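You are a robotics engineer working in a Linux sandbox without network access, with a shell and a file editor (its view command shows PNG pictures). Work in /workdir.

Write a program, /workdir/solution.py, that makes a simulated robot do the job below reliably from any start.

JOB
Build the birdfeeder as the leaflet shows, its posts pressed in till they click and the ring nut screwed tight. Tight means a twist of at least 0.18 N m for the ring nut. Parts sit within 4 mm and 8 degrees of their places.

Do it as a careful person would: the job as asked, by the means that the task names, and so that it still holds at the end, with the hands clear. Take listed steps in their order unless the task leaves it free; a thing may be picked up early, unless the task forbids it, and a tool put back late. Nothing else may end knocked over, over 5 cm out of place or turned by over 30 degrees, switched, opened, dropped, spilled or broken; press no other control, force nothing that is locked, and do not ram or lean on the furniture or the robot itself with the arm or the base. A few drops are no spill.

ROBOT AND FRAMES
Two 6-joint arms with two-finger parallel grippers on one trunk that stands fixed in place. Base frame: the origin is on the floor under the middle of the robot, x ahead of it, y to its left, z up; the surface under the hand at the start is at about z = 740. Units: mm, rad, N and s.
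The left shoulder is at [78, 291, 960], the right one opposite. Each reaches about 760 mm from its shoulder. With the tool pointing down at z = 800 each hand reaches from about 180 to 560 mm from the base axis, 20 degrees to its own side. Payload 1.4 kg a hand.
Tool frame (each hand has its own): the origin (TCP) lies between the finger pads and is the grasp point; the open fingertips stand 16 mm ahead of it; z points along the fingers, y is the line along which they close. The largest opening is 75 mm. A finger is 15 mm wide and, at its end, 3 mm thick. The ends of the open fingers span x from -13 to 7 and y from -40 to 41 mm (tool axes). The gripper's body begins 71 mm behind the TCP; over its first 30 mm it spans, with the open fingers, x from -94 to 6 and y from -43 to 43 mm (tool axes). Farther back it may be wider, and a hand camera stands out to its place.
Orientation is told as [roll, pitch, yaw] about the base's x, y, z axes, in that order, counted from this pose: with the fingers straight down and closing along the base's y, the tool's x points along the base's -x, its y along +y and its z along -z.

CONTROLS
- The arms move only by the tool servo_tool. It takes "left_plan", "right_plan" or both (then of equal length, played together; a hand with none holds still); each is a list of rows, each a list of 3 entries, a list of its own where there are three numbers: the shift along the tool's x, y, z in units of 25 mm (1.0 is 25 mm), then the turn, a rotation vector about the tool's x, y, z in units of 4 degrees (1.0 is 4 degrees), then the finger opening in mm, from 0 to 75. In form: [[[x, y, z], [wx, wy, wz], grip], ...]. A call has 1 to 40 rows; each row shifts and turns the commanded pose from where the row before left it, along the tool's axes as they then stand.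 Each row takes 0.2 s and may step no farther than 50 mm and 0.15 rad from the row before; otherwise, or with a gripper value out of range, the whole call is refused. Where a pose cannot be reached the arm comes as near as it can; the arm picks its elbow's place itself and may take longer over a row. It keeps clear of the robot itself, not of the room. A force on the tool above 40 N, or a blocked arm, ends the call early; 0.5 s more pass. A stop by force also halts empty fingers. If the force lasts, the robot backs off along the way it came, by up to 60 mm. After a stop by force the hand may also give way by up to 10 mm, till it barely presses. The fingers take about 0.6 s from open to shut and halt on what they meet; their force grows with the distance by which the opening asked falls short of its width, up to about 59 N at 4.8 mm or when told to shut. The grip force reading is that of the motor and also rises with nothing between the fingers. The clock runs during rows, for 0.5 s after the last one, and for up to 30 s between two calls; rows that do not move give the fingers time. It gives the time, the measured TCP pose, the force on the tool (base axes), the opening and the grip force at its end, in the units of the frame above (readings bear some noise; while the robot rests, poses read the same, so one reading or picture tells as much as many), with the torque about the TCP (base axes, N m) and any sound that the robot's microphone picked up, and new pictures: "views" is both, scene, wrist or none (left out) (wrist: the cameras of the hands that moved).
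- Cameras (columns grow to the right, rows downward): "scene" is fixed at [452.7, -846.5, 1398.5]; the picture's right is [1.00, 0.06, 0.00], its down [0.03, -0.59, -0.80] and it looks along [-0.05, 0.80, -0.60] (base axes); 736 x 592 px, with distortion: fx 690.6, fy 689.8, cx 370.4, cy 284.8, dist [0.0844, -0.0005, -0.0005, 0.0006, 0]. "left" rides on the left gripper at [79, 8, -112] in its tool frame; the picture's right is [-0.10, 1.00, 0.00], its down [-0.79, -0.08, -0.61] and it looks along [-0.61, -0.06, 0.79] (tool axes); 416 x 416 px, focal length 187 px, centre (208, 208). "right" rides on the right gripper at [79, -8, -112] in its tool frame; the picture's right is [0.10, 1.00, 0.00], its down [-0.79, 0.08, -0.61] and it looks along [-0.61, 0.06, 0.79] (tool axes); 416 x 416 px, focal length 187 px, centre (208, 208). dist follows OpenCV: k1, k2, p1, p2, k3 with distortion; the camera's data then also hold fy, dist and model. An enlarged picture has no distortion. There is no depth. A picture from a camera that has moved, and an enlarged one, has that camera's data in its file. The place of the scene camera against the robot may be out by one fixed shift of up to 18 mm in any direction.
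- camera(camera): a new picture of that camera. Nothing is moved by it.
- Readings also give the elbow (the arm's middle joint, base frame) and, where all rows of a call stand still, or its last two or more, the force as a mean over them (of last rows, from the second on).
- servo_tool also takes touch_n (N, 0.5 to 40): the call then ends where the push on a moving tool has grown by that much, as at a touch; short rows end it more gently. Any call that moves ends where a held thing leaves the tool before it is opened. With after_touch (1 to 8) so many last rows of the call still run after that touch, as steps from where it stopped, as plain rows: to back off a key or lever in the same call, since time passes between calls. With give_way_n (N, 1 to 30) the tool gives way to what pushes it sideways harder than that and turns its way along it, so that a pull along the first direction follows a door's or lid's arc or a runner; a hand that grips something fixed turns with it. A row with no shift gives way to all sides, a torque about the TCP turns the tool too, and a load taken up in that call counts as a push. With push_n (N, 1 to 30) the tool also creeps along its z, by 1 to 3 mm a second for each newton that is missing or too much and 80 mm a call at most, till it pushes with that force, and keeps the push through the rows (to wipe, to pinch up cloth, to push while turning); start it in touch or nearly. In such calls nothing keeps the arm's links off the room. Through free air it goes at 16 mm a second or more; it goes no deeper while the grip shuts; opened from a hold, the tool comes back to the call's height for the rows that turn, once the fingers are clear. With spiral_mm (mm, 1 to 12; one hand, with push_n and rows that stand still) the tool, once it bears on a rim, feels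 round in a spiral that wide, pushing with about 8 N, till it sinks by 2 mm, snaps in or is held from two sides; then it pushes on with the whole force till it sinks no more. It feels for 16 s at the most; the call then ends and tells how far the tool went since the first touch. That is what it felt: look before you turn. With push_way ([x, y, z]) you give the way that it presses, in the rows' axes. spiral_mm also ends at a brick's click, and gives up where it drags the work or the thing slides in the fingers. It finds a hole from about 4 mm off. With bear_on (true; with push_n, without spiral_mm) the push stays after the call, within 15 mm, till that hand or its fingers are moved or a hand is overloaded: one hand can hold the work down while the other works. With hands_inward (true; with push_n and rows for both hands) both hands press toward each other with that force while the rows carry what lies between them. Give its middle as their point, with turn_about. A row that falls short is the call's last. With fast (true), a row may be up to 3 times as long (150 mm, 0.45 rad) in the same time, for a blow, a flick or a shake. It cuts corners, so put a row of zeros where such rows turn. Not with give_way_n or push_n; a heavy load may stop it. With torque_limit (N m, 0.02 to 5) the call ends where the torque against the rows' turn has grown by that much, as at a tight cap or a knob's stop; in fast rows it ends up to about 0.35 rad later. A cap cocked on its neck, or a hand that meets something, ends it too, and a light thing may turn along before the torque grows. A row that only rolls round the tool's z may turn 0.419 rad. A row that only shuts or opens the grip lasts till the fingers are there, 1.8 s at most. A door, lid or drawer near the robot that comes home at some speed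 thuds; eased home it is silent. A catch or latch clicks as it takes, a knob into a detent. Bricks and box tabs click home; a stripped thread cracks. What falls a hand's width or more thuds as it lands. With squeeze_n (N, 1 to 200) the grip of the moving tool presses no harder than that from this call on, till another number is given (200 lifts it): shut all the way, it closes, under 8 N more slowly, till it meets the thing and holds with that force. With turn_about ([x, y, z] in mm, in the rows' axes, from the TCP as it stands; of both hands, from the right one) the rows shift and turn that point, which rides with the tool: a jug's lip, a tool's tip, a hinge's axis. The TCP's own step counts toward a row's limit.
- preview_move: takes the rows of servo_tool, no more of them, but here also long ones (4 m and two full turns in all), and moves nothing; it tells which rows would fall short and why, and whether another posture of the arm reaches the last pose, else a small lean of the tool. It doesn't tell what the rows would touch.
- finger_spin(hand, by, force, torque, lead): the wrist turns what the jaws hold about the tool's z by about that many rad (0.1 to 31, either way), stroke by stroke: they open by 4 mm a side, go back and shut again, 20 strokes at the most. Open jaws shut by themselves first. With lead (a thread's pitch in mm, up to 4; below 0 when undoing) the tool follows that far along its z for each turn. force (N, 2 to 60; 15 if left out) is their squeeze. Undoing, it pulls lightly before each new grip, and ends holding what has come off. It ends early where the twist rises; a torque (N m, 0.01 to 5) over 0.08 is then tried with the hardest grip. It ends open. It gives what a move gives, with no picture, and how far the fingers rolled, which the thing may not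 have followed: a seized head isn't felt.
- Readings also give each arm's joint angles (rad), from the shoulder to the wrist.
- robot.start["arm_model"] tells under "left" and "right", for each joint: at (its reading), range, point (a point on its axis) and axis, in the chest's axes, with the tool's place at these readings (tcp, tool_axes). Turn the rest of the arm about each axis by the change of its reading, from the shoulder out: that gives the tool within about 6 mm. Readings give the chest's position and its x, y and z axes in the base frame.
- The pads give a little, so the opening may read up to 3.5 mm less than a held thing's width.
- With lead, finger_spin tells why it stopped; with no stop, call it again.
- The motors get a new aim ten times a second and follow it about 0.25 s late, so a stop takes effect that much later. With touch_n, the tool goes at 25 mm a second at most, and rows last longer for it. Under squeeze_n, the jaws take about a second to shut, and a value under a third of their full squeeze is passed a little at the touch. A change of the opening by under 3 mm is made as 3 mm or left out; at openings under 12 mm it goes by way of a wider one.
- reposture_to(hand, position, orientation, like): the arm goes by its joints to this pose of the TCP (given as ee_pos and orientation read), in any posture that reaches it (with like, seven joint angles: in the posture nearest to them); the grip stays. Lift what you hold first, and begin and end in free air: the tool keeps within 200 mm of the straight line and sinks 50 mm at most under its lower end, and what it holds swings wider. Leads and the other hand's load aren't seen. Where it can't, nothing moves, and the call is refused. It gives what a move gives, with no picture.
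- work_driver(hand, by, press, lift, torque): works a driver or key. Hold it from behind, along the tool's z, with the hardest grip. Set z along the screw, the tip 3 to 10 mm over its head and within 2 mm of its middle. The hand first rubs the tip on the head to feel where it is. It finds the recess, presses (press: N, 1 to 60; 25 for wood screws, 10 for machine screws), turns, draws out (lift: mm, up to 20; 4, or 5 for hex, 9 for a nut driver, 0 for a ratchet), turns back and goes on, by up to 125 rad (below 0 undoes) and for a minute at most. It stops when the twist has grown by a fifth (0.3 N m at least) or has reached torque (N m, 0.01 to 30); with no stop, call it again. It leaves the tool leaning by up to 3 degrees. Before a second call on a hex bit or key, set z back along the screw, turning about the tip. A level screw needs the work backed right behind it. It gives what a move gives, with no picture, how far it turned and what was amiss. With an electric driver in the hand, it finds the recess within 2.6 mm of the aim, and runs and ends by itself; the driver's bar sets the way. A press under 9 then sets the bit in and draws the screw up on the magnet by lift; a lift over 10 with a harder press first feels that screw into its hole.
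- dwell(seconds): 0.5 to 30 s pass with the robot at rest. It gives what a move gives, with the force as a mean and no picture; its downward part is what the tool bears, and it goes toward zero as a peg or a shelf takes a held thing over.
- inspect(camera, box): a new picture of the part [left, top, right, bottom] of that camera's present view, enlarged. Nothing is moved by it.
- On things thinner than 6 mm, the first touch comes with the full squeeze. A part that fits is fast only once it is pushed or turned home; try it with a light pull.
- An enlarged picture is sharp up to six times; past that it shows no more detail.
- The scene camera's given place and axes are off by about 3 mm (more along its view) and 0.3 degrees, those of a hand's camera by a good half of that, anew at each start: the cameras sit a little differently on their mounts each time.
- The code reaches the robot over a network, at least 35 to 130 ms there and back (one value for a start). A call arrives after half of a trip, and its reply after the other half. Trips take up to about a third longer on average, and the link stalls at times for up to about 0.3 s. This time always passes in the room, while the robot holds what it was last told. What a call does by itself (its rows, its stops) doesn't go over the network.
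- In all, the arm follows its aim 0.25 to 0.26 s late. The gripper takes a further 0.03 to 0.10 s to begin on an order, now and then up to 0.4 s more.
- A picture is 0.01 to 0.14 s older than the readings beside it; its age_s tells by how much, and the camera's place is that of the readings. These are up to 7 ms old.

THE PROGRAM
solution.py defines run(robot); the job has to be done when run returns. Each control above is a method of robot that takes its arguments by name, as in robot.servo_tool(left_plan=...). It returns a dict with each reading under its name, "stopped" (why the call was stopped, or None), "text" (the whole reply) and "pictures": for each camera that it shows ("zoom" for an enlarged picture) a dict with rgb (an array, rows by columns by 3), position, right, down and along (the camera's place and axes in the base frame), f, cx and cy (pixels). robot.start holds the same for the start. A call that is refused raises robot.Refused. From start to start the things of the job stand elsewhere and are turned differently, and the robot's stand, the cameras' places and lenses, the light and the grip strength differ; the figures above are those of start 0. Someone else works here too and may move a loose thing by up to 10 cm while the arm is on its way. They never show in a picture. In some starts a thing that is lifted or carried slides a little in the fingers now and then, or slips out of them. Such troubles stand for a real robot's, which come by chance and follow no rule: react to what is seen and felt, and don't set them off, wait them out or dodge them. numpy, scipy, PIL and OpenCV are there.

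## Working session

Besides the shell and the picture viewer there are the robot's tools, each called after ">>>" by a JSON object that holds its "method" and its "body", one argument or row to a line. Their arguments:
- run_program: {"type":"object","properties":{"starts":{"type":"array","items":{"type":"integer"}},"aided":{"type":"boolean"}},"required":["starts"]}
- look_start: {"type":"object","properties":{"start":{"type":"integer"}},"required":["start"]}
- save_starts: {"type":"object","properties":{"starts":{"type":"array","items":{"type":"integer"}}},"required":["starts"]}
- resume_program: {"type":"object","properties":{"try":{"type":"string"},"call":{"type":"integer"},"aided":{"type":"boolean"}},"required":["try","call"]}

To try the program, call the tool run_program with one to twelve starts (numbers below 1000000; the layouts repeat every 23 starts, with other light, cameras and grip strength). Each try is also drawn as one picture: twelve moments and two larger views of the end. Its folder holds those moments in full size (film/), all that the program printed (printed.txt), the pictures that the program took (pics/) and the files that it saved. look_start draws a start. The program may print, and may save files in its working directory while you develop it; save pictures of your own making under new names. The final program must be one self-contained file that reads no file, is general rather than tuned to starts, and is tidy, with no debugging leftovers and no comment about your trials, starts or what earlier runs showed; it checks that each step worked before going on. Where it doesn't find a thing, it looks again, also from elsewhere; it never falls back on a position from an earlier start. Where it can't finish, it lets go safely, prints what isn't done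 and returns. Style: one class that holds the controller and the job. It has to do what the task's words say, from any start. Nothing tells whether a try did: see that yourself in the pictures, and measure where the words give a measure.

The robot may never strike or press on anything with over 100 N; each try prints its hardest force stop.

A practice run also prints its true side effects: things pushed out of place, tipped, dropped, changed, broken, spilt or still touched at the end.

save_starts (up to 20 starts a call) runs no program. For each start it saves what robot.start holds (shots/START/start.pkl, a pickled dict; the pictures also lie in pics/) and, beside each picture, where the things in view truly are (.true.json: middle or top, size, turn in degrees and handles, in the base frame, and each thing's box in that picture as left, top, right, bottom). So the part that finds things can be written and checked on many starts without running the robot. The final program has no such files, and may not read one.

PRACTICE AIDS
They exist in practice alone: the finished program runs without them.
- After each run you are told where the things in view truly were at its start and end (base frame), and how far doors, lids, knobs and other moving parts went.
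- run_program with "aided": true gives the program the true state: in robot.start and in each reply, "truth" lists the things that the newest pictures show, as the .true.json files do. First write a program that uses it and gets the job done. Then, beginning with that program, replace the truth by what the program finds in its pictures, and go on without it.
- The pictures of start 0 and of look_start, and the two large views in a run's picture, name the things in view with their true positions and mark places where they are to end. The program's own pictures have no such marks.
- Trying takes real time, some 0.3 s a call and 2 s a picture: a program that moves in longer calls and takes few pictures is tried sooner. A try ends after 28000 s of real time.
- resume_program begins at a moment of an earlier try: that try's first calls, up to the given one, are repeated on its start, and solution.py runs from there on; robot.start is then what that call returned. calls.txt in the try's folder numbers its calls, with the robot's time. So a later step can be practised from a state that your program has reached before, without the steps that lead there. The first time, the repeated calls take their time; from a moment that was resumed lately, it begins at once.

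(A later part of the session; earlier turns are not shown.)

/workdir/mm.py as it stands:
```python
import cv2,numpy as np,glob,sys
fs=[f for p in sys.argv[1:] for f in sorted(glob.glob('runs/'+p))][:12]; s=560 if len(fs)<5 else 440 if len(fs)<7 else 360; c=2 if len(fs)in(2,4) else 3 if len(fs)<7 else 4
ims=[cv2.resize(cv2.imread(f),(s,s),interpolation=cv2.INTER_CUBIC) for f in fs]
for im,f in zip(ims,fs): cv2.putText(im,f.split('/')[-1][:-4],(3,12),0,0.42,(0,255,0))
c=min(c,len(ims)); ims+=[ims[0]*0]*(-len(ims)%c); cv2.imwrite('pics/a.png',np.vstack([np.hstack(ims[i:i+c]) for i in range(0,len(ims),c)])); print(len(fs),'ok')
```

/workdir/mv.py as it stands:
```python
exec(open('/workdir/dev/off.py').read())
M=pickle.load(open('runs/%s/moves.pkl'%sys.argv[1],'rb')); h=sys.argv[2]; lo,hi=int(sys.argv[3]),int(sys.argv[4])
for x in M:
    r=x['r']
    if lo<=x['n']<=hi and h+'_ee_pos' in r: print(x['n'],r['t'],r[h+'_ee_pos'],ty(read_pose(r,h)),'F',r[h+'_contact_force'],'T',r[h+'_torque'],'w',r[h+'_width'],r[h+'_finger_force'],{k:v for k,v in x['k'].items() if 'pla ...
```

View /workdir/pics/a.png

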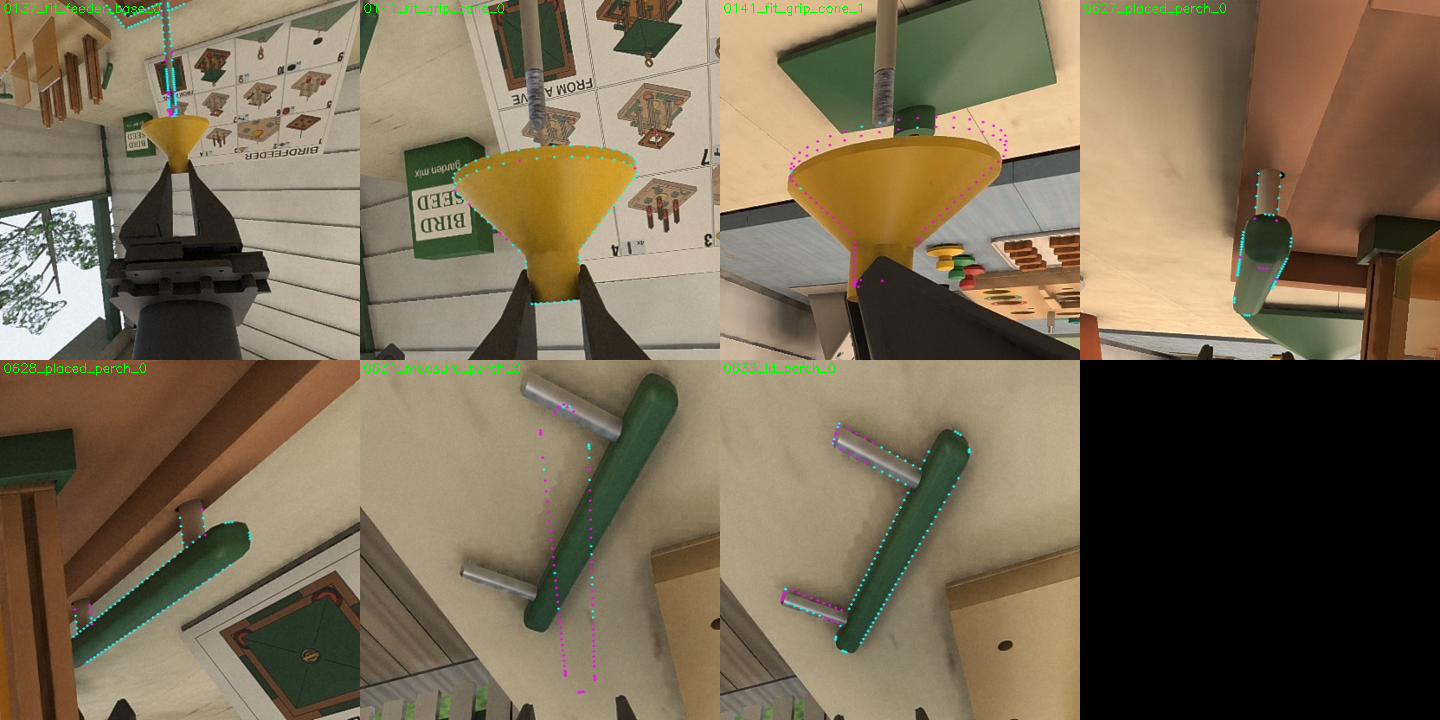

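```bash
cd /workdir && sed -n 776,794p runs/048_start3/log.txt | cut -c1-190; python3 mv.py 048_start3 right 508 530 2>&1 | cut -c1-170 | tail -22; echo; sed -n 754,770p runs/048_start8/log.txt | cut -c1-190
```

```text
[513 763s 1000w]   -> None
[514 763s 1001w]   placed cup own q0.73 59 [ 0.34 -0.87  0.68 -0.08  0.06  0.  ]
[515 763s 1003w]   placed cup side q0.60 48 [ 0.6  -0.21 -0.38  0.1  -0.09 -0.  ]
[515 763s 1003w] CHECKPOINT placed cup
[515 763s 1003w] install cup
[515 763s 1003w] search ['base', 'rack', 'cup'] 
[515 763s 1003w] plan   cup
[515 763s 1003w]   plan right v7.7 [608.12 -77.61] 0/35/0 -> [ 79. -79.] -31/34/0 rel 0.0 grip [-5.27  0.01 37.12]
[515 763s 1003w] take 
[518 773s 1014w]   fit measure cup q0.69 69 [-0.18  3.2  -1.08 -0.12 -0.19 -0.  ]
[521 777s 1020w]   fit measure cup q0.59 59 [-0.09  0.45  0.72  0.46 -0.43  0.01]
[524 785s 1025w] take RAISED the cup was not gripped well
[524 785s 1025w] install RAISED the cup was not gripped well
[524 785s 1025w] CHECKPOINT trouble
[526 785s 1026w] TROUBLE [('jelly cup', [611.0, -76.0, 753.0], 0), ('jelly cup', [521.0, 80.0, 761.0], 0)]
[528 793s 1035w] install cup
[528 793s 1035w] search ['base', 'rack', 'cup'] 
[529 795s 1038w] scan right ['cup']
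[531 795s 1039w]   identify cup no s0.49/0.45 q0.09 9 [645.3 -49.6 740.   -0.1   0.   -0. ]
509 758.8 [405.4, -123.2, 922.0] 116/39 F [-0.6, -0.1, -1.0] T [-0.01, 0.03, 0.0] w 10.1 0.1 {'touch_n': 8}  
510 759.7 [405.4, -123.2, 922.0] 116/39 F [-1.0, -0.9, 0.1] T [-0.02, -0.01, -0.04] w 10.1 0.0 {'touch_n': 12}  
511 760.7 [405.4, -123.2, 921.9] 116/39 F [-1.5, -0.6, 0.6] T [-0.01, 0.01, -0.03] w 10.1 0.1 {'squeeze_n': 200}  
512 761.8 [405.4, -123.2, 921.9] 116/39 F [-1.2, -0.1, -0.3] T [-0.04, 0.0, -0.02] w 10.1 0.1 {}  
513 763.2 [405.4, -123.2, 921.9] 116/39 F [-0.9, 0.5, 1.4] T [-0.04, 0.02, -0.01] w 10.1 0.1 {}  
516 768.4 [405.4, -123.2, 921.9] 116/39 F [-0.8, -0.3, -0.5] T [-0.01, -0.01, -0.01] w 10.1 0.2 {}  
517 773.3 [605.9, -73.6, 822.0] -1/33 F [-5.5, -2.6, 0.5] T [0.01, 0.01, 0.03] w 50.7 0.0 {}  
519 776.2 [604.9, -70.4, 795.6] -1/33 F [-1.9, -1.6, 2.0] T [-0.03, 0.08, 0.01] w 50.7 0.1 {}  
520 777.0 [602.0, -72.5, 786.6] -1/34 F [6.9, 3.2, -1.4] T [0.04, 0.07, 0.03] w 50.7 0.0 {}  
522 779.6 [605.5, -70.6, 782.9] -1/35 F [3.1, 0.7, -0.1] T [0.0, 0.04, 0.03] w 50.7 0.0 {}  
523 783.5 [604.8, -70.8, 780.2] -2/35 F [3.9, 2.1, -0.7] T [-0.02, 0.03, -0.02] w 0.0 0.0 {'squeeze_n': 12}  
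524 784.6 [604.8, -70.8, 780.2] -2/35 F [3.3, 1.2, -1.6] T [-0.01, 0.03, 0.05] w 0.0 0.1 {}  
527 790.6 [605.8, -70.0, 782.1] -2/35 F [1.5, 0.2, 0.4] T [-0.01, -0.01, 0.03] w 27.3 0.0 {'squeeze_n': 200}  
528 792.8 [606.7, -67.9, 819.1] -1/35 F [8.7, 4.1, -1.0] T [-0.03, -0.01, 0.01] w 27.3 0.1 {'touch_n': 20}  
529 794.7 [523.7, -68.6, 879.8] 1/18 F [-4.8, -3.5, -2.2] T [0.04, -0.04, 0.02] w 27.3 0.1 {}  

[652 951s 1284w]   placed pane side q1.00 52 [ 0.48  0.11  0.86  0.18 -0.16 -0.18]
[652 951s 1284w] CHECKPOINT placed pane
[652 951s 1284w] install cup
[652 951s 1284w] search ['base', 'rack', 'cup'] 
[652 951s 1284w] plan   cup
[652 951s 1285w]   plan left v11.4 [263.56 178.31] -88/45/0 -> [-79. -79.] -53/44/0 rel 0.0 grip [-0.    6.25 36.28]
[652 951s 1285w] plan   cup
[652 951s 1287w]   plan left v10.9 [263.56 178.31] -88/35/0 -> [ 79. -79.] 36/35/0 rel 0.0 grip [-0.    5.24 37.13]
[652 951s 1287w] take 
[656 963s 1296w]   fit measure cup q0.72 72 [-2.54  3.95 -0.45  0.08  0.18 -0.14]
[659 966s 1301w]   fit measure cup q0.61 61 [-0.44  1.64  0.18 -0.5   0.14  0.02]
[661 969s 1305w]   fit measure cup q0.65 66 [ 0.1  -0.26 -0.03 -0.06  0.01  0.  ]
[664 976s 1309w] take RAISED the cup was not gripped well
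[664 976s 1309w] install RAISED the cup was not gripped well
[664 976s 1309w] CHECKPOINT trouble
[666 976s 1310w] TROUBLE [('jelly cup', [271.0, 150.0, 753.0], 0), ('jelly cup', [358.0, 204.0, 753.0], 0)]
[668 980s 1313w] install cup
```

```bash
cd /workdir && sed -n 70,200p runs/048_start5/log.txt | grep -vE "plan |CHECKPOINT|glide<|step<|measure_load|line_up $" | cut -c1-170 | head -75
```

```text
[137 238s 275w] take 
[140 246s 281w]   fit measure cone q0.99 69 [ 0.36  1.12 -0.28 -0.65  0.02  3.04]
[143 249s 283w]   fit measure cone q1.00 67 [ 0.01  0.7  -0.3   0.   -0.03  3.23]
[149 255s 292w]   held 16.7 [-3.74 -0.    3.02  0.    0.    0.  ]
[152 266s 308w]   fit fit_feeder base q0.97 408 [ 1.14 -0.97  0.1  -0.07 -0.47 -0.31]
[152 266s 308w] watch  
[154 270s 314w]   fit fit_feeder base q0.28 139 [ 7.81 -1.47  4.35 -0.56 -0.14 -0.12]
[156 273s 318w]   fit fit_feeder base q0.35 222 [ 4.83 -2.31  6.84 -1.12 -0.92 -0.84]
[158 275s 323w]   fit fit_feeder base q0.28 157 [ 7.32 -5.64  9.34 -1.76 -0.83 -0.87]
[158 275s 323w] watch RAISED the cone cannot be watched
[158 275s 323w] line_up RAISED the cone cannot be watched
[158 275s 323w] line_up RAISED the cone cannot be watched
[158 275s 323w] install RAISED the cone cannot be watched
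[160 275s 325w] TROUBLE [('seed cone', [459.0, 69.0, 998.0], 1)]
[160 275s 325w] install cone
[162 277s 328w]   fit fit_feeder base q0.96 399 [-0.29 -0.27 -0.36  0.01  0.01 -0.03]
[162 277s 328w] watch  
[164 280s 333w]   fit fit_feeder base q0.61 403 [23.13  1.16  6.37 -0.79 -0.41 -0.11]
[164 280s 334w]   eye [-186.59 -363.64  403.23] 64/50/0
[165 280s 335w]   fit fit_feeder base q0.96 265 [-0.12  0.12 -0.06  0.    0.03  0.02]
[166 280s 336w]   fit fit_feeder base q0.41 26 [ 0.47 -1.16 -0.98 -0.   -0.01 -0.  ]
[166 280s 336w]   fit fit_feeder base q0.87 54 [ 2.81 -3.08 -1.36  0.36  0.61  0.  ]
[166 280s 336w]   fit fit_grip cone q0.80 90 [ 0.13  0.59  2.35 -0.22 -0.06 -0.13]
[166 280s 336w]   seen True [  0.13   1.39 229.  ] rot [-0.33  0.66 -0.09] F [1.5, -1.2, 0.9] lag [2.49 0.5  3.06] w 16.7
[168 282s 338w]   fit fit_feeder base q0.97 243 [ 0.45  0.12  0.14  0.01 -0.01 -0.01]
[169 282s 339w]   fit fit_feeder base q0.92 46 [-0.   -0.11  0.    0.    0.    0.  ]
[169 282s 339w]   fit fit_grip cone q0.83 89 [ 0.09 -0.01 -0.28  0.01 -0.14  0.  ]
[169 282s 339w]   seen True [  0.83   0.73 222.12] rot [ 0.12  0.21 -0.16] F [3.9, -4.2, 1.8] lag [ 2.74 -0.26  3.62] w 16.7
[169 282s 339w]   offset [  0.83   0.73 222.12]
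[169 282s 339w] enter 
[171 284s 341w]   fit fit_feeder base q0.98 244 [-0.47 -0.74 -0.1  -0.    0.01 -0.01]
[172 284s 342w]   fit fit_feeder base q0.93 42 [ 0.02 -0.14  0.    0.    0.01  0.  ]
[172 284s 342w]   fit fit_grip cone q0.89 94 [ 0.09  0.03 -0.17 -0.04 -0.04 -0.03]
[172 284s 342w]   seen True [ -0.27   0.27 217.63] rot [-0.3  -0.07  0.13] F [3.5, -3.1, 1.6] lag [3.49 0.46 2.28] w 16.7
[173 285s 343w]   -> None
[173 285s 343w] lower 
[174 293s 351w]   -> None
[174 293s 351w] let_go  base
[174 293s 351w] let_go  base
[177 299s 355w]   -> None
[178 299s 356w]   placed cone own q1.00 48 [-0.31  0.82 -0.7  -0.04  0.04 -0.  ]
[179 299s 357w]   placed cone side q0.60 65 [0.53 2.39 1.9  0.65 0.1  0.  ]
[179 299s 357w] install post
[179 299s 357w] search ['base', 'rack', 'post'] 
[179 299s 358w] take 
[182 310s 366w]   fit measure rack q0.37 120 [16.7  -8.59 -1.44  0.22  0.23  2.46]
[182 310s 366w] refind rack left
[182 310s 366w] scan left ['rack']
[183 310s 370w] search ['rack'] 
[185 322s 378w] scan right ['rack']
[187 322s 381w]   identify rack no s0.33/0.40 q0.36 396 [ 560.9 -227.3  732.6    1.5   -1.5   -5.8]
[188 324s 382w] scan right ['rack']
[190 324s 384w]   identify rack no s0.46/0.39 q0.33 328 [ 566.7 -231.5  729.9   -1.9    1.1  -10.3]
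[191 324s 386w]   identify rack no s0.34/0.39 q0.32 319 [ 567.1 -230.7  730.8   -1.7    0.8  -10.2]
[192 328s 388w] scan right ['rack']
[194 330s 390w] scan right ['rack']
[196 330s 393w]   identify rack no s0.30/0.31 q0.37 342 [ 538.7 -242.6  741.5   -0.8    0.3   -5.4]
[197 330s 395w]   identify rack OK s0.26/0.31 q0.83 755 [ 537.4 -239.   738.3   -0.     0.1   -0.9]
[197 330s 395w] take RAISED the rack was not where it had been
[197 330s 395w] install RAISED the rack was not where it had been
[199 330s 397w] TROUBLE [('corner post', [538.0, -136.0, 812.0], 0)]
[199 330s 397w] install post
[199 330s 397w] search ['base', 'rack', 'post'] 
[199 330s 399w] take 
[202 343s 408w]   fit measure rack q0.29 93 [11.11 -5.54  1.53 -0.31 -0.44  7.42]
[202 343s 408w] refind rack left
[202 343s 408w] scan left ['rack']
[203 343s 410w] search ['rack'] 
[205 354s 418w] scan right ['rack']
[207 354s 421w]   identify rack OK s0.70/0.73 q0.73 747 [ 537.2 -236.   738.7    0.3   -0.    -0.5]
[207 354s 421w] take RAISED the rack was not where it had been
[207 354s 421w] install RAISED the rack was not where it had been
[209 354s 423w] TROUBLE [('corner post', [538.0, -136.0, 812.0], 0)]
[209 354s 423w] install post
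[209 354s 423w] search ['base', 'rack', 'post'] 
```

```bash
cd /workdir && sed -n 170,207p runs/048_start9/log.txt | grep -vE "plan |CHECKPOINT|measure_load|line_up $" | cut -c1-170 ; echo; sed -n 160,215p runs/048_start10/log.txt | grep -vE "plan |CHECKPOINT|measure_load|line_up $" | cut -c1-170
```

```text
[184 322s 369w]   fit fit_grip cone q0.15 27 [-3.56 -1.21  2.86  0.49 -6.26 -1.34]
[184 322s 369w]   fit fit_grip cone q0.17 26 [ 1.02 -6.49  4.42  1.18  0.93 -1.57]
[184 322s 369w]   seen True [  0.92   1.12 216.12] rot [0.25 0.58 0.26] F [-0.3, 0.0, 1.7] lag [ 3.17 -0.59 -0.9 ] w 16.6
[185 326s 373w]     step<enter [ -0.71  -1.23 213.95] rot [0.13 0.58 0.06] F [1.3, -0.9, 0.3] lag [ 1.82 -1.88  1.22] w 16.6
[186 326s 373w]   fit fit_feeder base q0.89 32 [-0.24 -0.05  0.    0.   -0.   -0.  ]
[187 326s 374w]   fit fit_feeder base q1.00 28 [ 0.06 -0.   -0.    0.   -0.   -0.  ]
[187 326s 375w]   fit fit_grip cone q0.55 106 [ 0.09 -0.02 -0.05  0.03  0.17 -0.05]
[187 326s 375w]   fit fit_grip cone q0.50 93 [-8.27  2.38  6.92 -0.42 -9.6   0.34]
[187 326s 375w]   fit fit_grip cone q0.28 54 [ 2.16  0.63 -1.69 -0.37  2.78  0.38]
[187 326s 376w]   fit fit_grip cone q0.16 28 [-2.25  1.42  5.42  0.47 -3.08 -2.65]
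[187 326s 376w]   fit fit_grip cone q0.25 49 [ 5.09  1.72 -1.17  0.31  5.22 -0.51]
[187 326s 376w]   fit fit_grip cone q0.21 38 [-0.99  0.61  2.96 -0.04  1.85  0.66]
[187 326s 376w]   fit fit_grip cone q0.18 35 [ 3.76  5.14  1.11 -1.22  2.74  0.24]
[187 326s 376w]   fit fit_grip cone q0.21 36 [ 1.5   0.46  6.86  0.02 -0.18  0.32]
[187 326s 376w]   fit fit_grip cone q0.20 37 [12.91  4.16  2.15 -2.41  7.25  0.67]
[187 326s 376w]   fit fit_grip cone q0.37 71 [-0.52  6.29  0.75 -1.19 -0.38  0.95]
[187 326s 377w]   fit fit_grip cone q0.35 63 [ 1.1  -0.47 -1.1   1.14  1.28 -2.  ]
[187 326s 377w]   fit fit_grip cone q0.31 61 [-3.67  4.84  3.89 -1.12 -5.28  0.67]
[187 326s 377w]   fit fit_grip cone q0.24 40 [ 1.81 -2.31 -0.93  1.92  1.29 -3.26]
[187 326s 377w]   fit fit_grip cone q0.18 36 [ 1.18  3.44  0.06 -0.14 -1.98 -0.43]
[187 326s 377w]   fit fit_grip cone q0.20 34 [-0.54 -6.59  1.69  1.56  1.51 -2.06]
[187 326s 377w]   fit fit_grip cone q0.14 23 [-0.69  3.   -0.31 -0.89 -1.53  1.24]
[187 326s 378w]   fit fit_grip cone q0.18 27 [ 2.64 -5.81  3.64  0.84  1.03 -0.87]
[187 326s 378w]   seen True [ -0.12  -0.54 214.43] rot [0.19 0.75 0.04] F [1.3, -0.9, 0.3] lag [ 2.63 -1.14  0.68] w 16.6
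[188 329s 381w]     glide<enter [ -2.62  -1.   209.05] rot [-0.07  0.46  0.06] F [-0.4, -1.2, 1.8] lag [ 0.42 -1.58 -1.31] w 16.6
[188 329s 381w]   -> None
[188 329s 381w] lower 
[189 329s 388w]    reply {'stopped': "stopped in row 19 (left hand): the force on the tool changed by as much as was asked; the commanded pose now lies on the row's line,
[189 334s 388w]     glide<reach [ -9.11  10.02 120.14] rot [-2.72 -2.05 -0.47] F [-0.6, 0.1, -2.1] lag [0. 0. 0.] w 16.0
[190 334s 390w]    reply {'stopped': "stopped in row 4 (left hand): the force on the tool changed by as much as was asked; the commanded pose now lies on the row's line, 
[190 336s 390w]     glide<reach [-14.17  14.98 119.59] rot [-4.31 -3.61 -0.58] F [-0.1, 0.6, -1.5] lag [0. 0. 0.] w 16.0
[191 336s 393w]    reply {'stopped': "stopped in row 5 (left hand): the force on the tool changed by as much as was asked; the commanded pose now lies on the row's line, 
[191 337s 393w]     glide<reach [-19.54  18.42 118.93] rot [-5.82 -5.19 -0.48] F [-0.2, -0.1, -3.9] lag [0. 0. 0.] w 16.0
[192 337s 396w]    reply {'stopped': "stopped in row 3 (left hand): the force on the tool changed by as much as was asked; the commanded pose now lies on the row's line, 
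[192 339s 396w]     glide<reach [-20.63  20.98 117.96] rot [-6.49 -5.8  -0.73] F [-0.4, 0.9, -2.9] lag [0. 0. 0.] w 16.0
[192 339s 396w] lower RAISED the cone does not slide home
[192 339s 396w] install RAISED the cone does not slide home

[198 346s 409w]   fit fit_feeder base q0.90 189 [ 0.04 -0.11 -0.05 -0.02  0.   -0.02]
[198 346s 409w]   fit fit_grip post q0.80 226 [  2.49  -0.27 -10.38  -0.02   5.67  -0.21]
[198 346s 409w]   seen True [ 3.86  0.99 30.54] rot [ 2.56 -0.74 -1.27] F [-1.5, 2.9, 18.2] lag [ -1.65  15.9  -27.13] w 17.4
[199 348s 412w]     step<enter [10.27  1.66 27.46] rot [-2.46 -0.62 -1.35] F [0.0, 2.2, 22.9] lag [ -2.73  19.38 -35.8 ] w 17.4
[200 348s 413w]   fit fit_feeder base q0.94 270 [-0.5   0.37 -1.36  0.15  0.15  0.11]
[201 348s 414w]   fit fit_feeder base q0.90 193 [ 0.04 -0.12 -0.04  0.    0.01 -0.03]
[201 348s 414w]   fit fit_grip post q0.77 220 [ 1.99 -0.15 -7.64  0.02  4.02 -0.12]
[201 348s 415w]   seen True [ 3.46  1.03 30.47] rot [ 1.26 -0.74 -1.21] F [0.0, 2.2, 22.9] lag [ -1.76  19.83 -36.92] w 17.4
[202 350s 417w]     step<enter [ 7.2  -0.68 25.19] rot [-1.65 -0.07 -1.16] F [-1.2, 3.8, 25.0] lag [ -1.16  22.39 -43.36] w 17.4
[203 350s 418w]   fit fit_feeder base q0.92 247 [-3.27  0.6  -3.56  0.18  0.49 -0.02]
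[204 350s 420w]   fit fit_feeder base q0.88 198 [ 0.14 -0.06 -0.09 -0.01  0.   -0.01]
[204 350s 420w]   fit fit_grip post q0.78 223 [ 1.01 -0.21 -4.04  0.01  2.43 -0.11]
[204 350s 420w]   seen True [ 3.49  0.94 30.17] rot [ 0.52 -0.49 -0.96] F [-1.2, 3.8, 25.0] lag [ -0.13  22.36 -44.4 ] w 17.4
[205 352s 422w]     step<enter [ 7.98  0.28 25.33] rot [-2.39 -0.41 -1.47] F [-1.7, 2.1, 29.9] lag [ -0.    25.   -50.78] w 17.4
[206 352s 423w]   fit fit_feeder base q0.91 240 [-2.03  0.48 -2.92  0.17  0.54  0.09]
[207 352s 424w]   fit fit_feeder base q0.89 201 [ 0.05 -0.16 -0.03  0.01  0.01  0.01]
[207 352s 424w]   fit fit_grip post q0.77 220 [ 0.74 -0.19 -5.49  0.02  3.07 -0.05]
[207 352s 424w]   seen True [ 3.19  1.09 30.29] rot [ 0.37 -0.96 -1.42] F [-1.7, 2.1, 29.9] lag [  0.67  25.15 -52.03] w 17.4
[208 354s 427w]     step<enter [ 8.25  2.02 27.66] rot [-2.16 -0.86 -1.5 ] F [-2.6, 2.5, 34.2] lag [  0.59  28.57 -60.45] w 17.4
[209 354s 428w]   fit fit_feeder base q0.91 235 [-0.67  0.17 -0.94  0.15  0.41  0.15]
[210 354s 429w]   fit fit_feeder base q0.90 205 [ 0.08 -0.05 -0.07 -0.01  0.01 -0.02]
[210 354s 429w]   fit fit_grip post q0.77 223 [ 0.46 -0.68 -5.14  0.09  2.87 -0.4 ]
[210 354s 429w]   seen True [ 3.43  1.01 30.28] rot [ 0.51 -0.87 -1.49] F [-2.6, 2.5, 34.2] lag [  1.29  28.63 -61.53] w 17.4
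[211 354s 433w]    reply {'stopped': 'stopped in row 4 (left hand): the force on the tool passed its limit at 40 N (the readings are from after the stop); the commanded p
[211 356s 433w] enter RAISED the left hand met something
[211 356s 433w] install RAISED the left hand met something
[213 356s 435w] TROUBLE [('corner post', [402.0, 84.0, 830.0], 1)]
[214 358s 438w]     glide<reach [ 8.49  0.58 45.91] rot [-2.54 -1.48 -2.18] F [2.0, -0.8, -2.6] lag [-2.47 -1.31 11.29] w 17.4
[214 358s 438w] install post
[217 361s 447w]   fit fit_feeder base q0.85 332 [-7.53 -0.54 11.34 -1.06 -1.5   2.14]
[217 361s 447w] watch  
[219 366s 457w]   fit fit_feeder base q0.97 633 [ 0.53 -0.66  0.98 -0.13 -0.25  0.51]
[219 366s 457w]   eye [-118.29 -155.19  243.19] -1/13/0
[220 366s 458w]   fit fit_feeder base q0.90 283 [-0.05  0.05  0.06 -0.03 -0.02  0.1 ]
[221 366s 459w]   fit fit_feeder base q0.95 251 [ 0.03  0.04 -0.14  0.01 -0.01 -0.02]
[221 366s 459w]   fit fit_grip post q0.74 208 [-0.04  3.19 -5.45 -0.52  3.38  1.78]
[221 366s 459w]   seen True [-11.08  22.52  17.74] rot [ 7.33 -1.49  0.24] F [2.0, -0.1, -1.4] lag [-6.25  0.34  7.88] w 17.4
[224 369s 466w]   fit fit_feeder base q0.33 85 [ 0.7   0.94 -0.62  0.04  0.09  0.24]
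[225 369s 468w]   fit fit_feeder base q0.26 66 [-1.05  3.58 -0.12 -0.07 -0.06  0.19]
[225 369s 468w]   fit fit_feeder base q0.39 93 [-7.3  -0.92 -1.83  0.75 -1.25  2.75]
[225 369s 468w]   fit fit_grip post q0.75 212 [ 1.94  0.06  0.33 -0.18 -0.18  0.01]
[225 369s 468w]   seen True [-4.42 -0.04 15.62] rot [1.36 0.14 0.32] F [1.2, 1.0, 3.0] lag [-7.47  0.36  8.68] w 17.4
[225 369s 468w]   offset [-4.42 -0.04 15.62]
[225 369s 468w] enter 
[227 372s 473w]   fit fit_feeder base q0.35 86 [-0.09  0.47 -0.62  0.04  0.09  0.24]
```

```bash
cd /workdir && sed -n 90,160p runs/048_start10/log.txt | grep -vE "plan   |CHECKPOINT|measure_load|line_up $" | cut -c1-150 | grep -vE "fit_grip post q0.[0-3]" | head -44; python3 mm.py '048_start10/v/01[78]?_fit_grip_post_?.jpg' '048_start9/v/0187_fit_grip_cone_?.jpg' && echo ok
```

```text
[156 289s 328w]   fit fit_feeder base q0.97 261 [ 0.07  0.04 -0.05 -0.01 -0.01 -0.  ]
[157 289s 329w]   fit fit_feeder base q0.97 36 [ 0.13  0.25 -0.    0.01  0.01 -0.  ]
[157 289s 329w]   fit fit_grip cone q0.90 147 [-0.01  0.04 -0.06 -0.04 -0.06 -0.03]
[157 289s 329w]   seen True [ -0.42   0.06 215.96] rot [-0.05  0.14  0.01] F [0.2, -1.3, 0.4] lag [ 0.19 -2.01  0.89] w 17.1
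[158 290s 330w]     glide<enter [  0.35   0.86 207.26] rot [ 0.01 -0.03  0.  ] F [0.8, -0.5, 0.9] lag [-0.4  -1.08  0.63] w 17.1
[158 290s 330w]   -> None
[158 290s 330w] lower 
[159 297s 340w]     glide<reach [ 0.47  0.81 54.48] rot [-0.2  -0.37  0.02] F [0.0, -0.3, 1.3] lag [-0.54  0.31 -2.49] w 17.1
[159 297s 340w]   -> None
[159 297s 340w] let_go  base
[159 297s 340w] let_go  base
[162 303s 345w]   -> None
[163 303s 346w]   placed cone own q1.00 54 [-0.79  0.06 -0.51  0.05 -0.01  0.  ]
[164 303s 346w]   placed cone side q0.00 0 [ 0.  0.  0.  0. -0. -0.]
[164 303s 346w] install post
[164 303s 346w] search ['base', 'rack', 'post'] 
[164 303s 347w]   plan right v12.6 [ 519.67 -274.92] 0/11/0 -> [45. 45.] -1/11/0 rel 0.0 grip [ -0.55   0.   116.11]
[164 303s 349w]   plan left v9.0 [ 519.01 -134.92] 0/65/0 -> [-45.  45.] -91/65/0 rel 0.0 grip [ -4.32   0.   112.11]
[164 303s 350w]   plan right v12.5 [ 519.67 -274.92] 0/11/0 -> [-45. -45.] 88/11/0 rel 0.0 grip [ -0.55   0.   116.11]
[164 303s 351w]   plan right v12.4 [ 519.67 -274.92] 0/35/0 -> [ 45. -45.] -1/34/0 rel 0.0 grip [ -2.46   0.   116.12]
[164 303s 351w] take 
[167 316s 359w]   fit measure rack q0.86 269 [ 0.67  0.64  0.72 -0.14  0.5   0.06]
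[167 316s 360w]   fit measure post q0.90 103 [ 0.03  0.13 -0.19  0.09  0.26  0.01]
[170 318s 361w]   fit measure rack q0.88 296 [ 2.52  0.26  0.75 -0.12 -0.71  0.04]
[170 318s 361w]   fit measure post q0.94 124 [ 0.01  0.13  0.08  0.11  0.07 -0.37]
[172 319s 363w]   fit measure rack q0.93 290 [ 0.14  0.08 -1.09  0.05 -0.19  0.02]
[172 319s 363w]   fit measure post q0.97 123 [ 0.02  0.1  -0.04  0.08  0.22 -0.08]
[179 327s 372w]   held 17.4 [ 0.39  0.   -0.23  0.   -0.    0.  ]
[181 332s 379w]   fit fit_feeder base q0.90 322 [ 0.2   1.51 -0.3   0.28 -0.07  0.06]
[181 332s 380w] watch  
[183 337s 387w]   fit fit_feeder base q0.94 574 [-1.52 -0.79  0.67  0.2   0.1  -0.03]
[183 337s 387w]   eye [-230.81 -336.53  184.64] 88/49/0
[184 337s 388w]   fit fit_feeder base q0.95 309 [ 0.05  0.04  0.17  0.01  0.01 -0.07]
[185 337s 389w]   fit fit_feeder base q0.97 227 [-0.1  -0.21  0.23  0.01  0.02  0.06]
[185 337s 389w]   fit fit_grip post q0.79 221 [-7.59 -0.15 11.13  0.22 -6.65  0.14]
[185 337s 389w]   seen True [13.29 -2.04 36.69] rot [-6.35  0.59  0.05] F [-0.6, 0.6, 1.3] lag [ 1.05 -0.26 -1.36] w 17.1
[186 339s 391w]     glide<step [ 2.92  1.94 29.6 ] rot [-0.95 -0.23 -0.2 ] F [-2.4, 0.3, 0.1] lag [-0.45  0.68 -0.63] w 17.1
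[187 340s 392w]     step<line_up [ 3.42  1.37 23.3 ] rot [-1.06 -0.23 -0.32] F [0.1, 0.9, 1.3] lag [ 0.15  0.98 -2.33] w 17.1
[188 340s 393w]   fit fit_feeder base q0.94 361 [-1.21 -1.18 -0.07  0.03  0.03 -0.26]
[189 340s 394w]   fit fit_feeder base q0.90 189 [ 0.   -0.11  0.18 -0.   -0.   -0.  ]
[189 340s 394w]   fit fit_grip post q0.73 215 [-0.1   0.1  -0.22  0.06  0.14  0.17]
[189 340s 394w]   seen True [ 2.43  1.73 24.9 ] rot [-1.   -0.35 -0.09] F [0.1, 0.9, 1.3] lag [ 0.83  1.45 -3.65] w 17.1
[189 340s 394w]   offset [ 2.43  1.73 24.9 ]
[189 340s 394w] enter 
6 ok
ok
```

```bash
cd /workdir && sed -n 133,163p runs/048_start10/log.txt | grep -vE "plan   |CHECKPOINT|measure_load|line_up $" | cut -c1-150 | grep -vE "fit_grip post q0.[0-3]" | tail -16; python3 mm.py '048_start10/v/0185_fit_grip_post_?.jpg' '048_start10/v/019[25]_fit_grip_post_?.jpg' '048_start9/v/0187_fit_grip_cone_?.jpg' && echo ok
```

```text
[190 341s 396w]     step<enter [ 3.69  1.58 21.23] rot [-0.97  0.01 -0.27] F [-4.9, 2.3, 10.4] lag [-0.81  3.33 -8.89] w 17.1
[191 341s 397w]   fit fit_feeder base q0.94 359 [-0.7  -0.12 -1.32  0.11  0.06 -0.08]
[192 341s 398w]   fit fit_feeder base q0.91 189 [-0.05 -0.18 -0.54 -0.01  0.06 -0.02]
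[192 341s 398w]   fit fit_grip post q0.79 226 [-2.41 -0.15 -3.91  0.06  1.11 -0.05]
[192 341s 398w]   seen True [ 2.55  1.2  28.02] rot [-0.13  0.01 -0.16] F [-4.9, 2.3, 10.4] lag [ -0.03   4.25 -10.31] w 17.1
[193 343s 401w]     step<enter [ 9.37  2.85 25.33] rot [-2.39 -0.33 -0.99] F [-1.5, 3.2, 14.5] lag [ -2.19   8.81 -17.03] w 17.4
[194 343s 402w]   fit fit_feeder base q0.91 327 [ 0.23  1.47 -1.58  0.3   0.03  0.07]
[195 343s 403w]   fit fit_feeder base q0.89 187 [ 0.02 -0.13 -0.03 -0.01  0.01  0.  ]
[195 343s 403w]   fit fit_grip post q0.79 226 [ 3.07 -0.79 -7.46  0.32  4.19 -0.37]
[195 343s 403w]   seen True [ 3.75  1.04 28.92] rot [ 1.38 -0.01 -0.96] F [-1.5, 3.2, 14.5] lag [ -1.28   9.62 -18.4 ] w 17.4
[196 346s 407w]     step<enter [12.32  2.35 26.28] rot [-2.77 -0.64 -1.4 ] F [-1.5, 2.9, 18.2] lag [ -2.55  15.49 -25.85] w 17.4
[197 346s 408w]   fit fit_feeder base q0.89 282 [ 0.39  1.3  -1.16  0.17  0.08  0.13]
[198 346s 409w]   fit fit_feeder base q0.90 189 [ 0.04 -0.11 -0.05 -0.02  0.   -0.02]
[198 346s 409w]   fit fit_grip post q0.80 226 [  2.49  -0.27 -10.38  -0.02   5.67  -0.21]
[198 346s 409w]   seen True [ 3.86  0.99 30.54] rot [ 2.56 -0.74 -1.27] F [-1.5, 2.9, 18.2] lag [ -1.65  15.9  -27.13] w 17.4
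[199 348s 412w]     step<enter [10.27  1.66 27.46] rot [-2.46 -0.62 -1.35] F [0.0, 2.2, 22.9] lag [ -2.73  19.38 -35.8 ] w 17.4
8 ok
ok
```

View /workdir/pics/a.png

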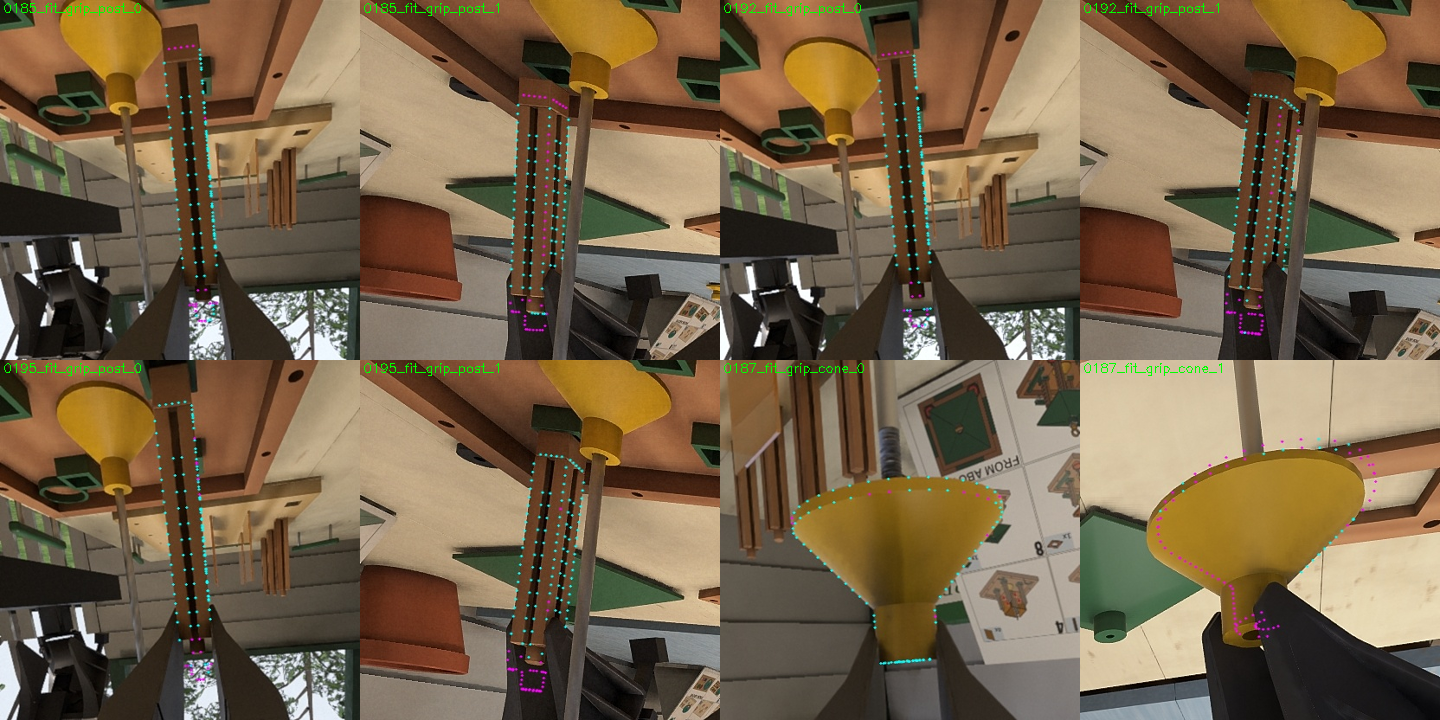

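```bash
cd /workdir && sed -n 660,824p runs/048_start2/log.txt | grep -E "seen|glide<enter|plan |reply|fit_feeder|eye" | cut -c1-150 | awk '/plan /{p=$0; next} {if(p){print p; p=""} print}' | head -30; echo ...; sed -n 660,824p runs/048_start2/log.txt | grep -E "seen|glide<enter|reply" | cut -c1-150 | tail -14
```

```text
[482 613s 868w]   fit fit_feeder base q0.81 193 [ 0.15  0.13  0.13  0.04 -0.05  0.09]
[482 613s 868w]   seen True [  1.24  -0.06 124.21] rot [-0.19  0.06 -1.47] F [-1.3, -0.2, 0.7] lag [-0.18 -2.4   2.37] w 2.1
[484 615s 871w]   fit fit_feeder base q0.82 152 [-0.37 -2.3   0.04 -0.01 -0.   -0.19]
[485 615s 871w]   fit fit_feeder base q0.81 197 [ 0.    0.07 -0.    0.03 -0.   -0.02]
[485 615s 872w]   seen True [ -0.17  -0.52 122.09] rot [-0.59  0.03 -0.3 ] F [-0.7, 1.0, 1.7] lag [-0.02 -0.68  2.74] w 2.1
[486 617s 875w]     glide<enter [  0.11  -4.69 110.44] rot [-0.82 -1.05 -0.03] F [-3.2, 1.1, 5.4] lag [-2.01 -0.75 -4.16] w 2.1
[489 619s 881w]   fit fit_feeder base q0.80 148 [ 3.08  1.    0.15 -0.05  0.03 -0.71]
[490 619s 882w]   fit fit_feeder base q0.82 188 [ 3.22  0.31  0.16  0.02 -0.   -0.88]
[490 619s 882w]   seen True [ -1.38   4.78 121.89] rot [0.19 0.68 0.91] F [0.0, 0.1, 1.3] lag [-0.39 -0.29  2.59] w 2.1
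[492 621s 886w]   fit fit_feeder base q0.79 139 [ 0.67  1.39 -0.54  0.01 -0.    0.03]
[493 621s 888w]   fit fit_feeder base q0.80 189 [-0.06  0.09 -0.    0.04  0.02 -0.06]
[493 621s 888w]   seen True [ -1.7    1.89 122.36] rot [-0.09  0.24  0.6 ] F [0.2, -0.9, 2.2] lag [ 0.17 -0.74  3.18] w 2.1
[495 624s 892w]   fit fit_feeder base q0.81 145 [ 0.11 -0.56  0.13  0.01 -0.01 -0.09]
[496 624s 892w]   fit fit_feeder base q0.81 195 [-0.05  0.05  0.02  0.05  0.01 -0.06]
[496 624s 893w]   seen True [  0.01  -0.18 125.42] rot [-0.21 -0.07  0.01] F [-0.5, -0.6, 1.6] lag [-0.3  -0.66  1.89] w 2.1
[497 626s 896w]     glide<enter [  0.76  -4.83 110.69] rot [-0.51 -1.39  0.06] F [-3.8, 0.3, 6.3] lag [-2.33 -1.16 -5.39] w 2.1
[500 628s 900w]   fit fit_feeder base q0.78 143 [ 3.11  0.68  0.11 -0.03  0.02 -0.51]
[501 628s 902w]   fit fit_feeder base q0.79 189 [ 3.47 -0.03  0.09  0.02 -0.02 -0.65]
[501 628s 902w]   seen True [  0.17   4.22 123.15] rot [0.4  0.74 0.66] F [-0.4, -0.1, 2.4] lag [-1.02 -1.11  1.32] w 2.1
[503 630s 905w]   fit fit_feeder base q0.84 157 [ 0.29 -0.4  -0.25  0.01 -0.01 -0.15]
[504 630s 906w]   fit fit_feeder base q0.79 193 [-0.   -0.07  0.02  0.03 -0.01 -0.08]
[504 630s 907w]   seen True [ -0.24   1.12 121.13] rot [-0.05  0.14  0.34] F [0.6, -0.6, 1.8] lag [-0.94 -0.67  2.49] w 2.1
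[505 633s 910w]     glide<enter [ -1.17  -2.83 110.22] rot [-0.39 -1.07  0.39] F [-2.4, 1.5, 4.8] lag [-2.13  0.38 -4.24] w 2.1
[508 635s 915w]   fit fit_feeder base q0.80 146 [ 1.9   0.55  0.1  -0.01  0.01 -0.3 ]
[509 635s 917w]   fit fit_feeder base q0.78 184 [ 1.83  0.06  0.04  0.03  0.01 -0.37]
[509 635s 917w]   seen True [  0.03   3.3  123.84] rot [0.26 0.72 0.71] F [-0.9, 0.4, 0.7] lag [-0.27 -0.98  1.61] w 2.1
[511 637s 920w]   fit fit_feeder base q0.81 147 [ 0.42 -0.29 -0.26  0.01  0.   -0.1 ]
[512 637s 921w]   fit fit_feeder base q0.80 197 [-0.03  0.1   0.05  0.06  0.02 -0.03]
[512 637s 921w]   seen True [ -0.52   0.85 121.  ] rot [-0.14  0.19  0.45] F [-0.4, -1.4, 1.5] lag [-0.21 -0.57  2.46] w 2.1
[513 639s 924w]     glide<enter [ -0.32  -2.54 109.88] rot [-0.39 -0.8   0.5 ] F [-3.2, 0.3, 6.1] lag [-1.52 -0.6  -3.86] w 2.1
...
[539 659s 970w]   seen True [ -0.08   0.76 124.02] rot [-0.18  0.25  0.19] F [-0.4, 0.4, 1.2] lag [-0.77 -2.08  2.44] w 2.1
[540 661s 973w]     glide<enter [ -0.66  -3.76 111.15] rot [-0.48 -1.07  0.32] F [-3.2, 1.9, 6.6] lag [-2.36 -1.06 -5.27] w 2.1
[544 663s 981w]   seen True [ -0.97   3.93 120.98] rot [0.11 0.82 0.88] F [-0.5, -0.3, 1.6] lag [-0.99 -1.06  2.82] w 2.1
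[547 665s 987w]   seen True [ -0.64   0.31 123.21] rot [0.05 0.01 0.43] F [0.1, 0.1, 1.2] lag [-1.3  -1.31  3.09] w 2.1
[548 668s 990w]     glide<enter [ -0.65  -4.18 110.97] rot [-0.16 -1.31  0.46] F [-3.9, 1.3, 5.4] lag [-3.   -0.64 -4.43] w 2.1
[552 670s 996w]   seen True [  0.27   3.53 121.06] rot [0.45 0.53 0.95] F [-0.7, -0.1, 1.5] lag [-0.84 -0.65  2.81] w 2.1
[555 672s 1001w]   seen True [ -0.47   1.27 123.52] rot [-0.26  0.74  0.29] F [-0.3, -1.3, 0.9] lag [-1.3  -0.58  3.04] w 2.1
[556 674s 1005w]     glide<enter [ -0.74  -4.58 111.16] rot [-0.65 -0.93  0.4 ] F [-3.6, 0.5, 6.2] lag [-3.52  0.41 -4.83] w 2.1
[560 676s 1012w]   seen True [ -0.44   3.34 120.48] rot [0.09 0.71 0.83] F [0.8, 0.4, 1.5] lag [-1.8   0.41  2.88] w 2.1
[563 679s 1019w]   seen True [ -0.04   1.89 122.85] rot [-0.01  0.1   0.51] F [-0.7, -0.8, 2.0] lag [-0.83 -1.04  3.9 ] w 2.1
[564 681s 1022w]     glide<enter [ -0.5   -2.41 111.5 ] rot [-0.3  -1.1   0.51] F [-2.9, 1.5, 6.4] lag [-2.4   0.03 -4.12] w 2.1
[568 683s 1029w]   seen True [  1.2    1.43 121.28] rot [0.1  0.92 0.48] F [2.5, -0.2, 1.6] lag [-1.37 -0.61  2.55] w 2.1
[569 685s 1032w]     glide<enter [  1.74  -3.09 111.28] rot [-0.26 -0.53  0.53] F [-3.2, 0.6, 6.2] lag [-2.96 -0.59 -5.34] w 2.1
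[573 687s 1038w]   seen True [  1.17   2.9  123.22] rot [0.15 0.86 0.64] F [-0.3, 0.2, 0.4] lag [-0.6  -1.19  1.25] w 2.1
```

```bash
cd /workdir && sed -n 970,1298p runs/048_start8/log.txt | grep -E "seen|glide<enter|plan |reply|eye|placed|RAISED|held" | cut -c1-140 | awk '/plan /{p=$0; next} {if(p){print p; p=""} print}' | awk 'NR<34 || NR%4==0' | head -50
```

```text
[744 1076s 1454w]   plan right v13.2 [ 321.62 -367.55] -78/24/0 -> [107.  -0.] -8/23/0 rel 0.0 grip [ 2.63  0.03 45.48]
[759 1101s 1472w]   held 11.0 [ 0.52  0.   -0.5   0.   -0.    0.  ]
[762 1109s 1485w] line_up RAISED the base was not where it had been
[762 1109s 1485w] line_up RAISED the base was not where it had been
[762 1109s 1485w] install RAISED the base was not where it had been
[769 1121s 1504w]   eye [ -92.09 -249.43  184.07] 32/38/0
[771 1121s 1506w]   seen True [-2.98 -4.81 34.05] rot [2.11 0.36 0.96] F [0.1, 0.6, 0.8] lag [ 4.53 -4.46  1.61] w 11.0
[774 1123s 1508w]   seen True [ 1.15 -2.19 23.1 ] rot [0.23 0.74 0.01] F [-1.7, 0.6, 2.5] lag [ 5.39 -4.35  2.68] w 11.0
[777 1124s 1511w]   seen True [ 0.59  1.3  18.48] rot [-0.24 -0.42 -0.2 ] F [-1.8, -0.2, 1.9] lag [ 4.16 -3.91  1.85] w 11.0
[780 1126s 1515w]   seen True [ 0.05 -0.89 18.38] rot [-0.13  0.02 -0.15] F [-0.7, 1.1, 1.6] lag [ 5.61 -4.32  2.07] w 11.0
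[786 1132s 1526w]   placed perch own q0.90 63 [-2.43 -0.21  0.62 -0.17 -0.44  0.29]
[787 1132s 1527w]   placed perch side q0.87 72 [-1.28  2.26  0.27 -0.13 -0.49 -0.02]
[787 1132s 1527w] CHECKPOINT placed perch
[787 1132s 1528w]   plan right v13.2 [ 321.62 -367.55] -78/24/0 -> [107.  -0.] -8/23/0 rel 0.0 grip [ 2.63  0.03 45.48]
[799 1148s 1543w]   held 11.0 [-0.21  0.    0.4   0.    0.    0.  ]
[804 1160s 1560w]   eye [-110.49  265.42  154.88] -67/48/0
[806 1160s 1562w]   seen True [  3.49 -10.39  32.21] rot [-0.91  1.83  0.24] F [-3.7, -1.8, 0.1] lag [ 2.04 -1.86 -1.1 ] w 11.0
[809 1161s 1564w]   seen True [-1.42 -1.73 21.37] rot [-0.26 -0.09  0.43] F [7.2, 3.6, -1.5] lag [ 3.3  -1.78  1.32] w 11.0
[812 1162s 1567w]   seen True [ 0.48  1.08 20.89] rot [-0.11 -0.02 -0.16] F [0.9, 0.4, 1.8] lag [ 2.39 -1.45 -0.72] w 11.0
[815 1164s 1572w]   seen True [ 0.39  1.63 19.19] rot [-0.15 -0.01 -0.22] F [-4.2, -2.2, 0.9] lag [ 1.26 -1.45 -1.02] w 11.0
[818 1166s 1576w]   seen True [ 0.42  1.43 18.54] rot [-0.05 -0.02 -0.26] F [0.0, 0.5, 1.2] lag [ 0.97 -2.09 -1.59] w 11.0
[821 1168s 1580w]   seen True [ 0.14  1.68 19.26] rot [-0.01 -0.02 -0.31] F [-0.3, 0.0, 1.8] lag [ 0.06 -2.03 -2.65] w 11.0
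[824 1170s 1584w]   seen True [ 1.87 -1.04 16.55] rot [-0.16  0.47 -0.12] F [6.2, 3.1, 3.4] lag [ 1.96 -0.86 -0.72] w 11.0
[827 1172s 1588w]   seen True [-0.64  0.75 15.98] rot [ 0.1  -0.26 -0.02] F [-2.0, -1.6, 1.0] lag [ 1.05 -1.46  1.04] w 11.0
[828 1173s 1591w]     glide<enter [-0.15  0.6  10.9 ] rot [ 0.09 -0.1   0.09] F [-1.2, -0.3, 2.0] lag [ 1.09 -1.07 -0.8 ] w 11.0
[833 1178s 1598w]   placed perch own q0.83 65 [ 0.99 -1.23  2.32  0.78 -0.26 -0.27]
[834 1178s 1599w]   placed perch side q0.92 76 [ 1.09 -1.36 -0.28  0.04  0.04 -0.02]
[834 1178s 1599w] CHECKPOINT placed perch
[834 1178s 1599w]   plan right v13.1 [ 321.62 -367.55] -78/24/0 -> [107.  -0.] -7/23/0 rel 0.0 grip [ 2.63  0.03 45.48]
[851 1202s 1621w]   held 11.0 [ 2.66  0.    1.57 -0.    0.   -0.  ]
[856 1213s 1636w]   eye [ -38.11 -285.04  245.02] 48/49/0
[858 1213s 1640w]   seen True [  0.04 -10.74 130.39] rot [-6.21 -0.37  0.81] F [2.2, -0.6, 0.8] lag [ 4.86 -3.73  1.66] w 11.0
[861 1219s 1646w]   seen True [-1.64  0.23 25.25] rot [-0.28  0.37  0.26] F [0.1, 0.1, 1.1] lag [ 5.06 -5.12  0.42] w 11.0
[866 1222s 1653w]    reply {'stopped': "stopped in row 2 (left hand): the force on the tool changed by as much as was asked; the commanded p
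[870 1226s 1659w]     glide<enter [-0.28 -0.32 16.29] rot [ 0.36 -0.15  0.03] F [-3.1, 1.5, -0.5] lag [0. 0. 0.] w 11.0
[878 1231s 1669w]    reply {'stopped': "stopped in row 2 (left hand): the force on the tool changed by as much as was asked; the commanded p
[882 1236s 1675w]     glide<enter [ 0.53 -0.49 15.96] rot [0.08 0.11 0.04] F [0.7, 0.2, 1.9] lag [0. 0. 0.] w 11.0
[889 1241s 1684w]   seen True [-0.6   0.68 18.06] rot [-0.19 -0.06  0.05] F [-1.5, 1.9, 0.9] lag [-0.01  1.52  0.53] w 11.0
[894 1244s 1692w]    reply {'stopped': "stopped in row 3 (left hand): the force on the tool changed by as much as was asked; the commanded p
[898 1249s 1697w]     glide<enter [-0.53 -0.35 16.63] rot [ 0.37  0.16 -0.12] F [2.2, -1.6, 1.5] lag [0. 0. 0.] w 11.0
[905 1254s 1706w]   seen True [ 2.21  1.46 19.94] rot [-0.39  0.07  0.17] F [-0.7, 0.6, 1.0] lag [-1.13  2.45 -1.59] w 11.0
[910 1258s 1713w]     glide<enter [ 0.05  0.59 16.14] rot [-0.24 -0.2   0.39] F [-3.8, 3.2, 0.1] lag [0. 0. 0.] w 11.0
[917 1263s 1722w]   seen True [ 0.47  0.51 20.56] rot [ 0.06 -0.25 -0.28] F [-0.4, -0.2, 1.0] lag [-0.72 -0.35 -1.84] w 11.0
[922 1266s 1730w]    reply {'stopped': "stopped in row 2 (left hand): the force on the tool changed by as much as was asked; the commanded p
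[926 1271s 1735w]     glide<enter [ 0.61  0.15 15.94] rot [0.06 0.3  0.  ] F [-2.7, 1.9, -0.6] lag [0. 0. 0.] w 11.0
[933 1276s 1745w]   seen True [-0.42  0.55 19.71] rot [-0.11  0.    0.23] F [-0.5, -0.5, 1.6] lag [-0.69 -0.15 -0.74] w 11.0
[938 1279s 1753w]    reply {'stopped': "stopped in row 3 (left hand): the force on the tool changed by as much as was asked; the commanded p
[942 1284s 1758w]     glide<enter [ 0.72 -0.06 15.87] rot [-0.13  0.04 -0.04] F [-1.9, 0.4, 0.3] lag [0. 0. 0.] w 11.0
[948 1288s 1766w] enter RAISED the perch does not go in
```

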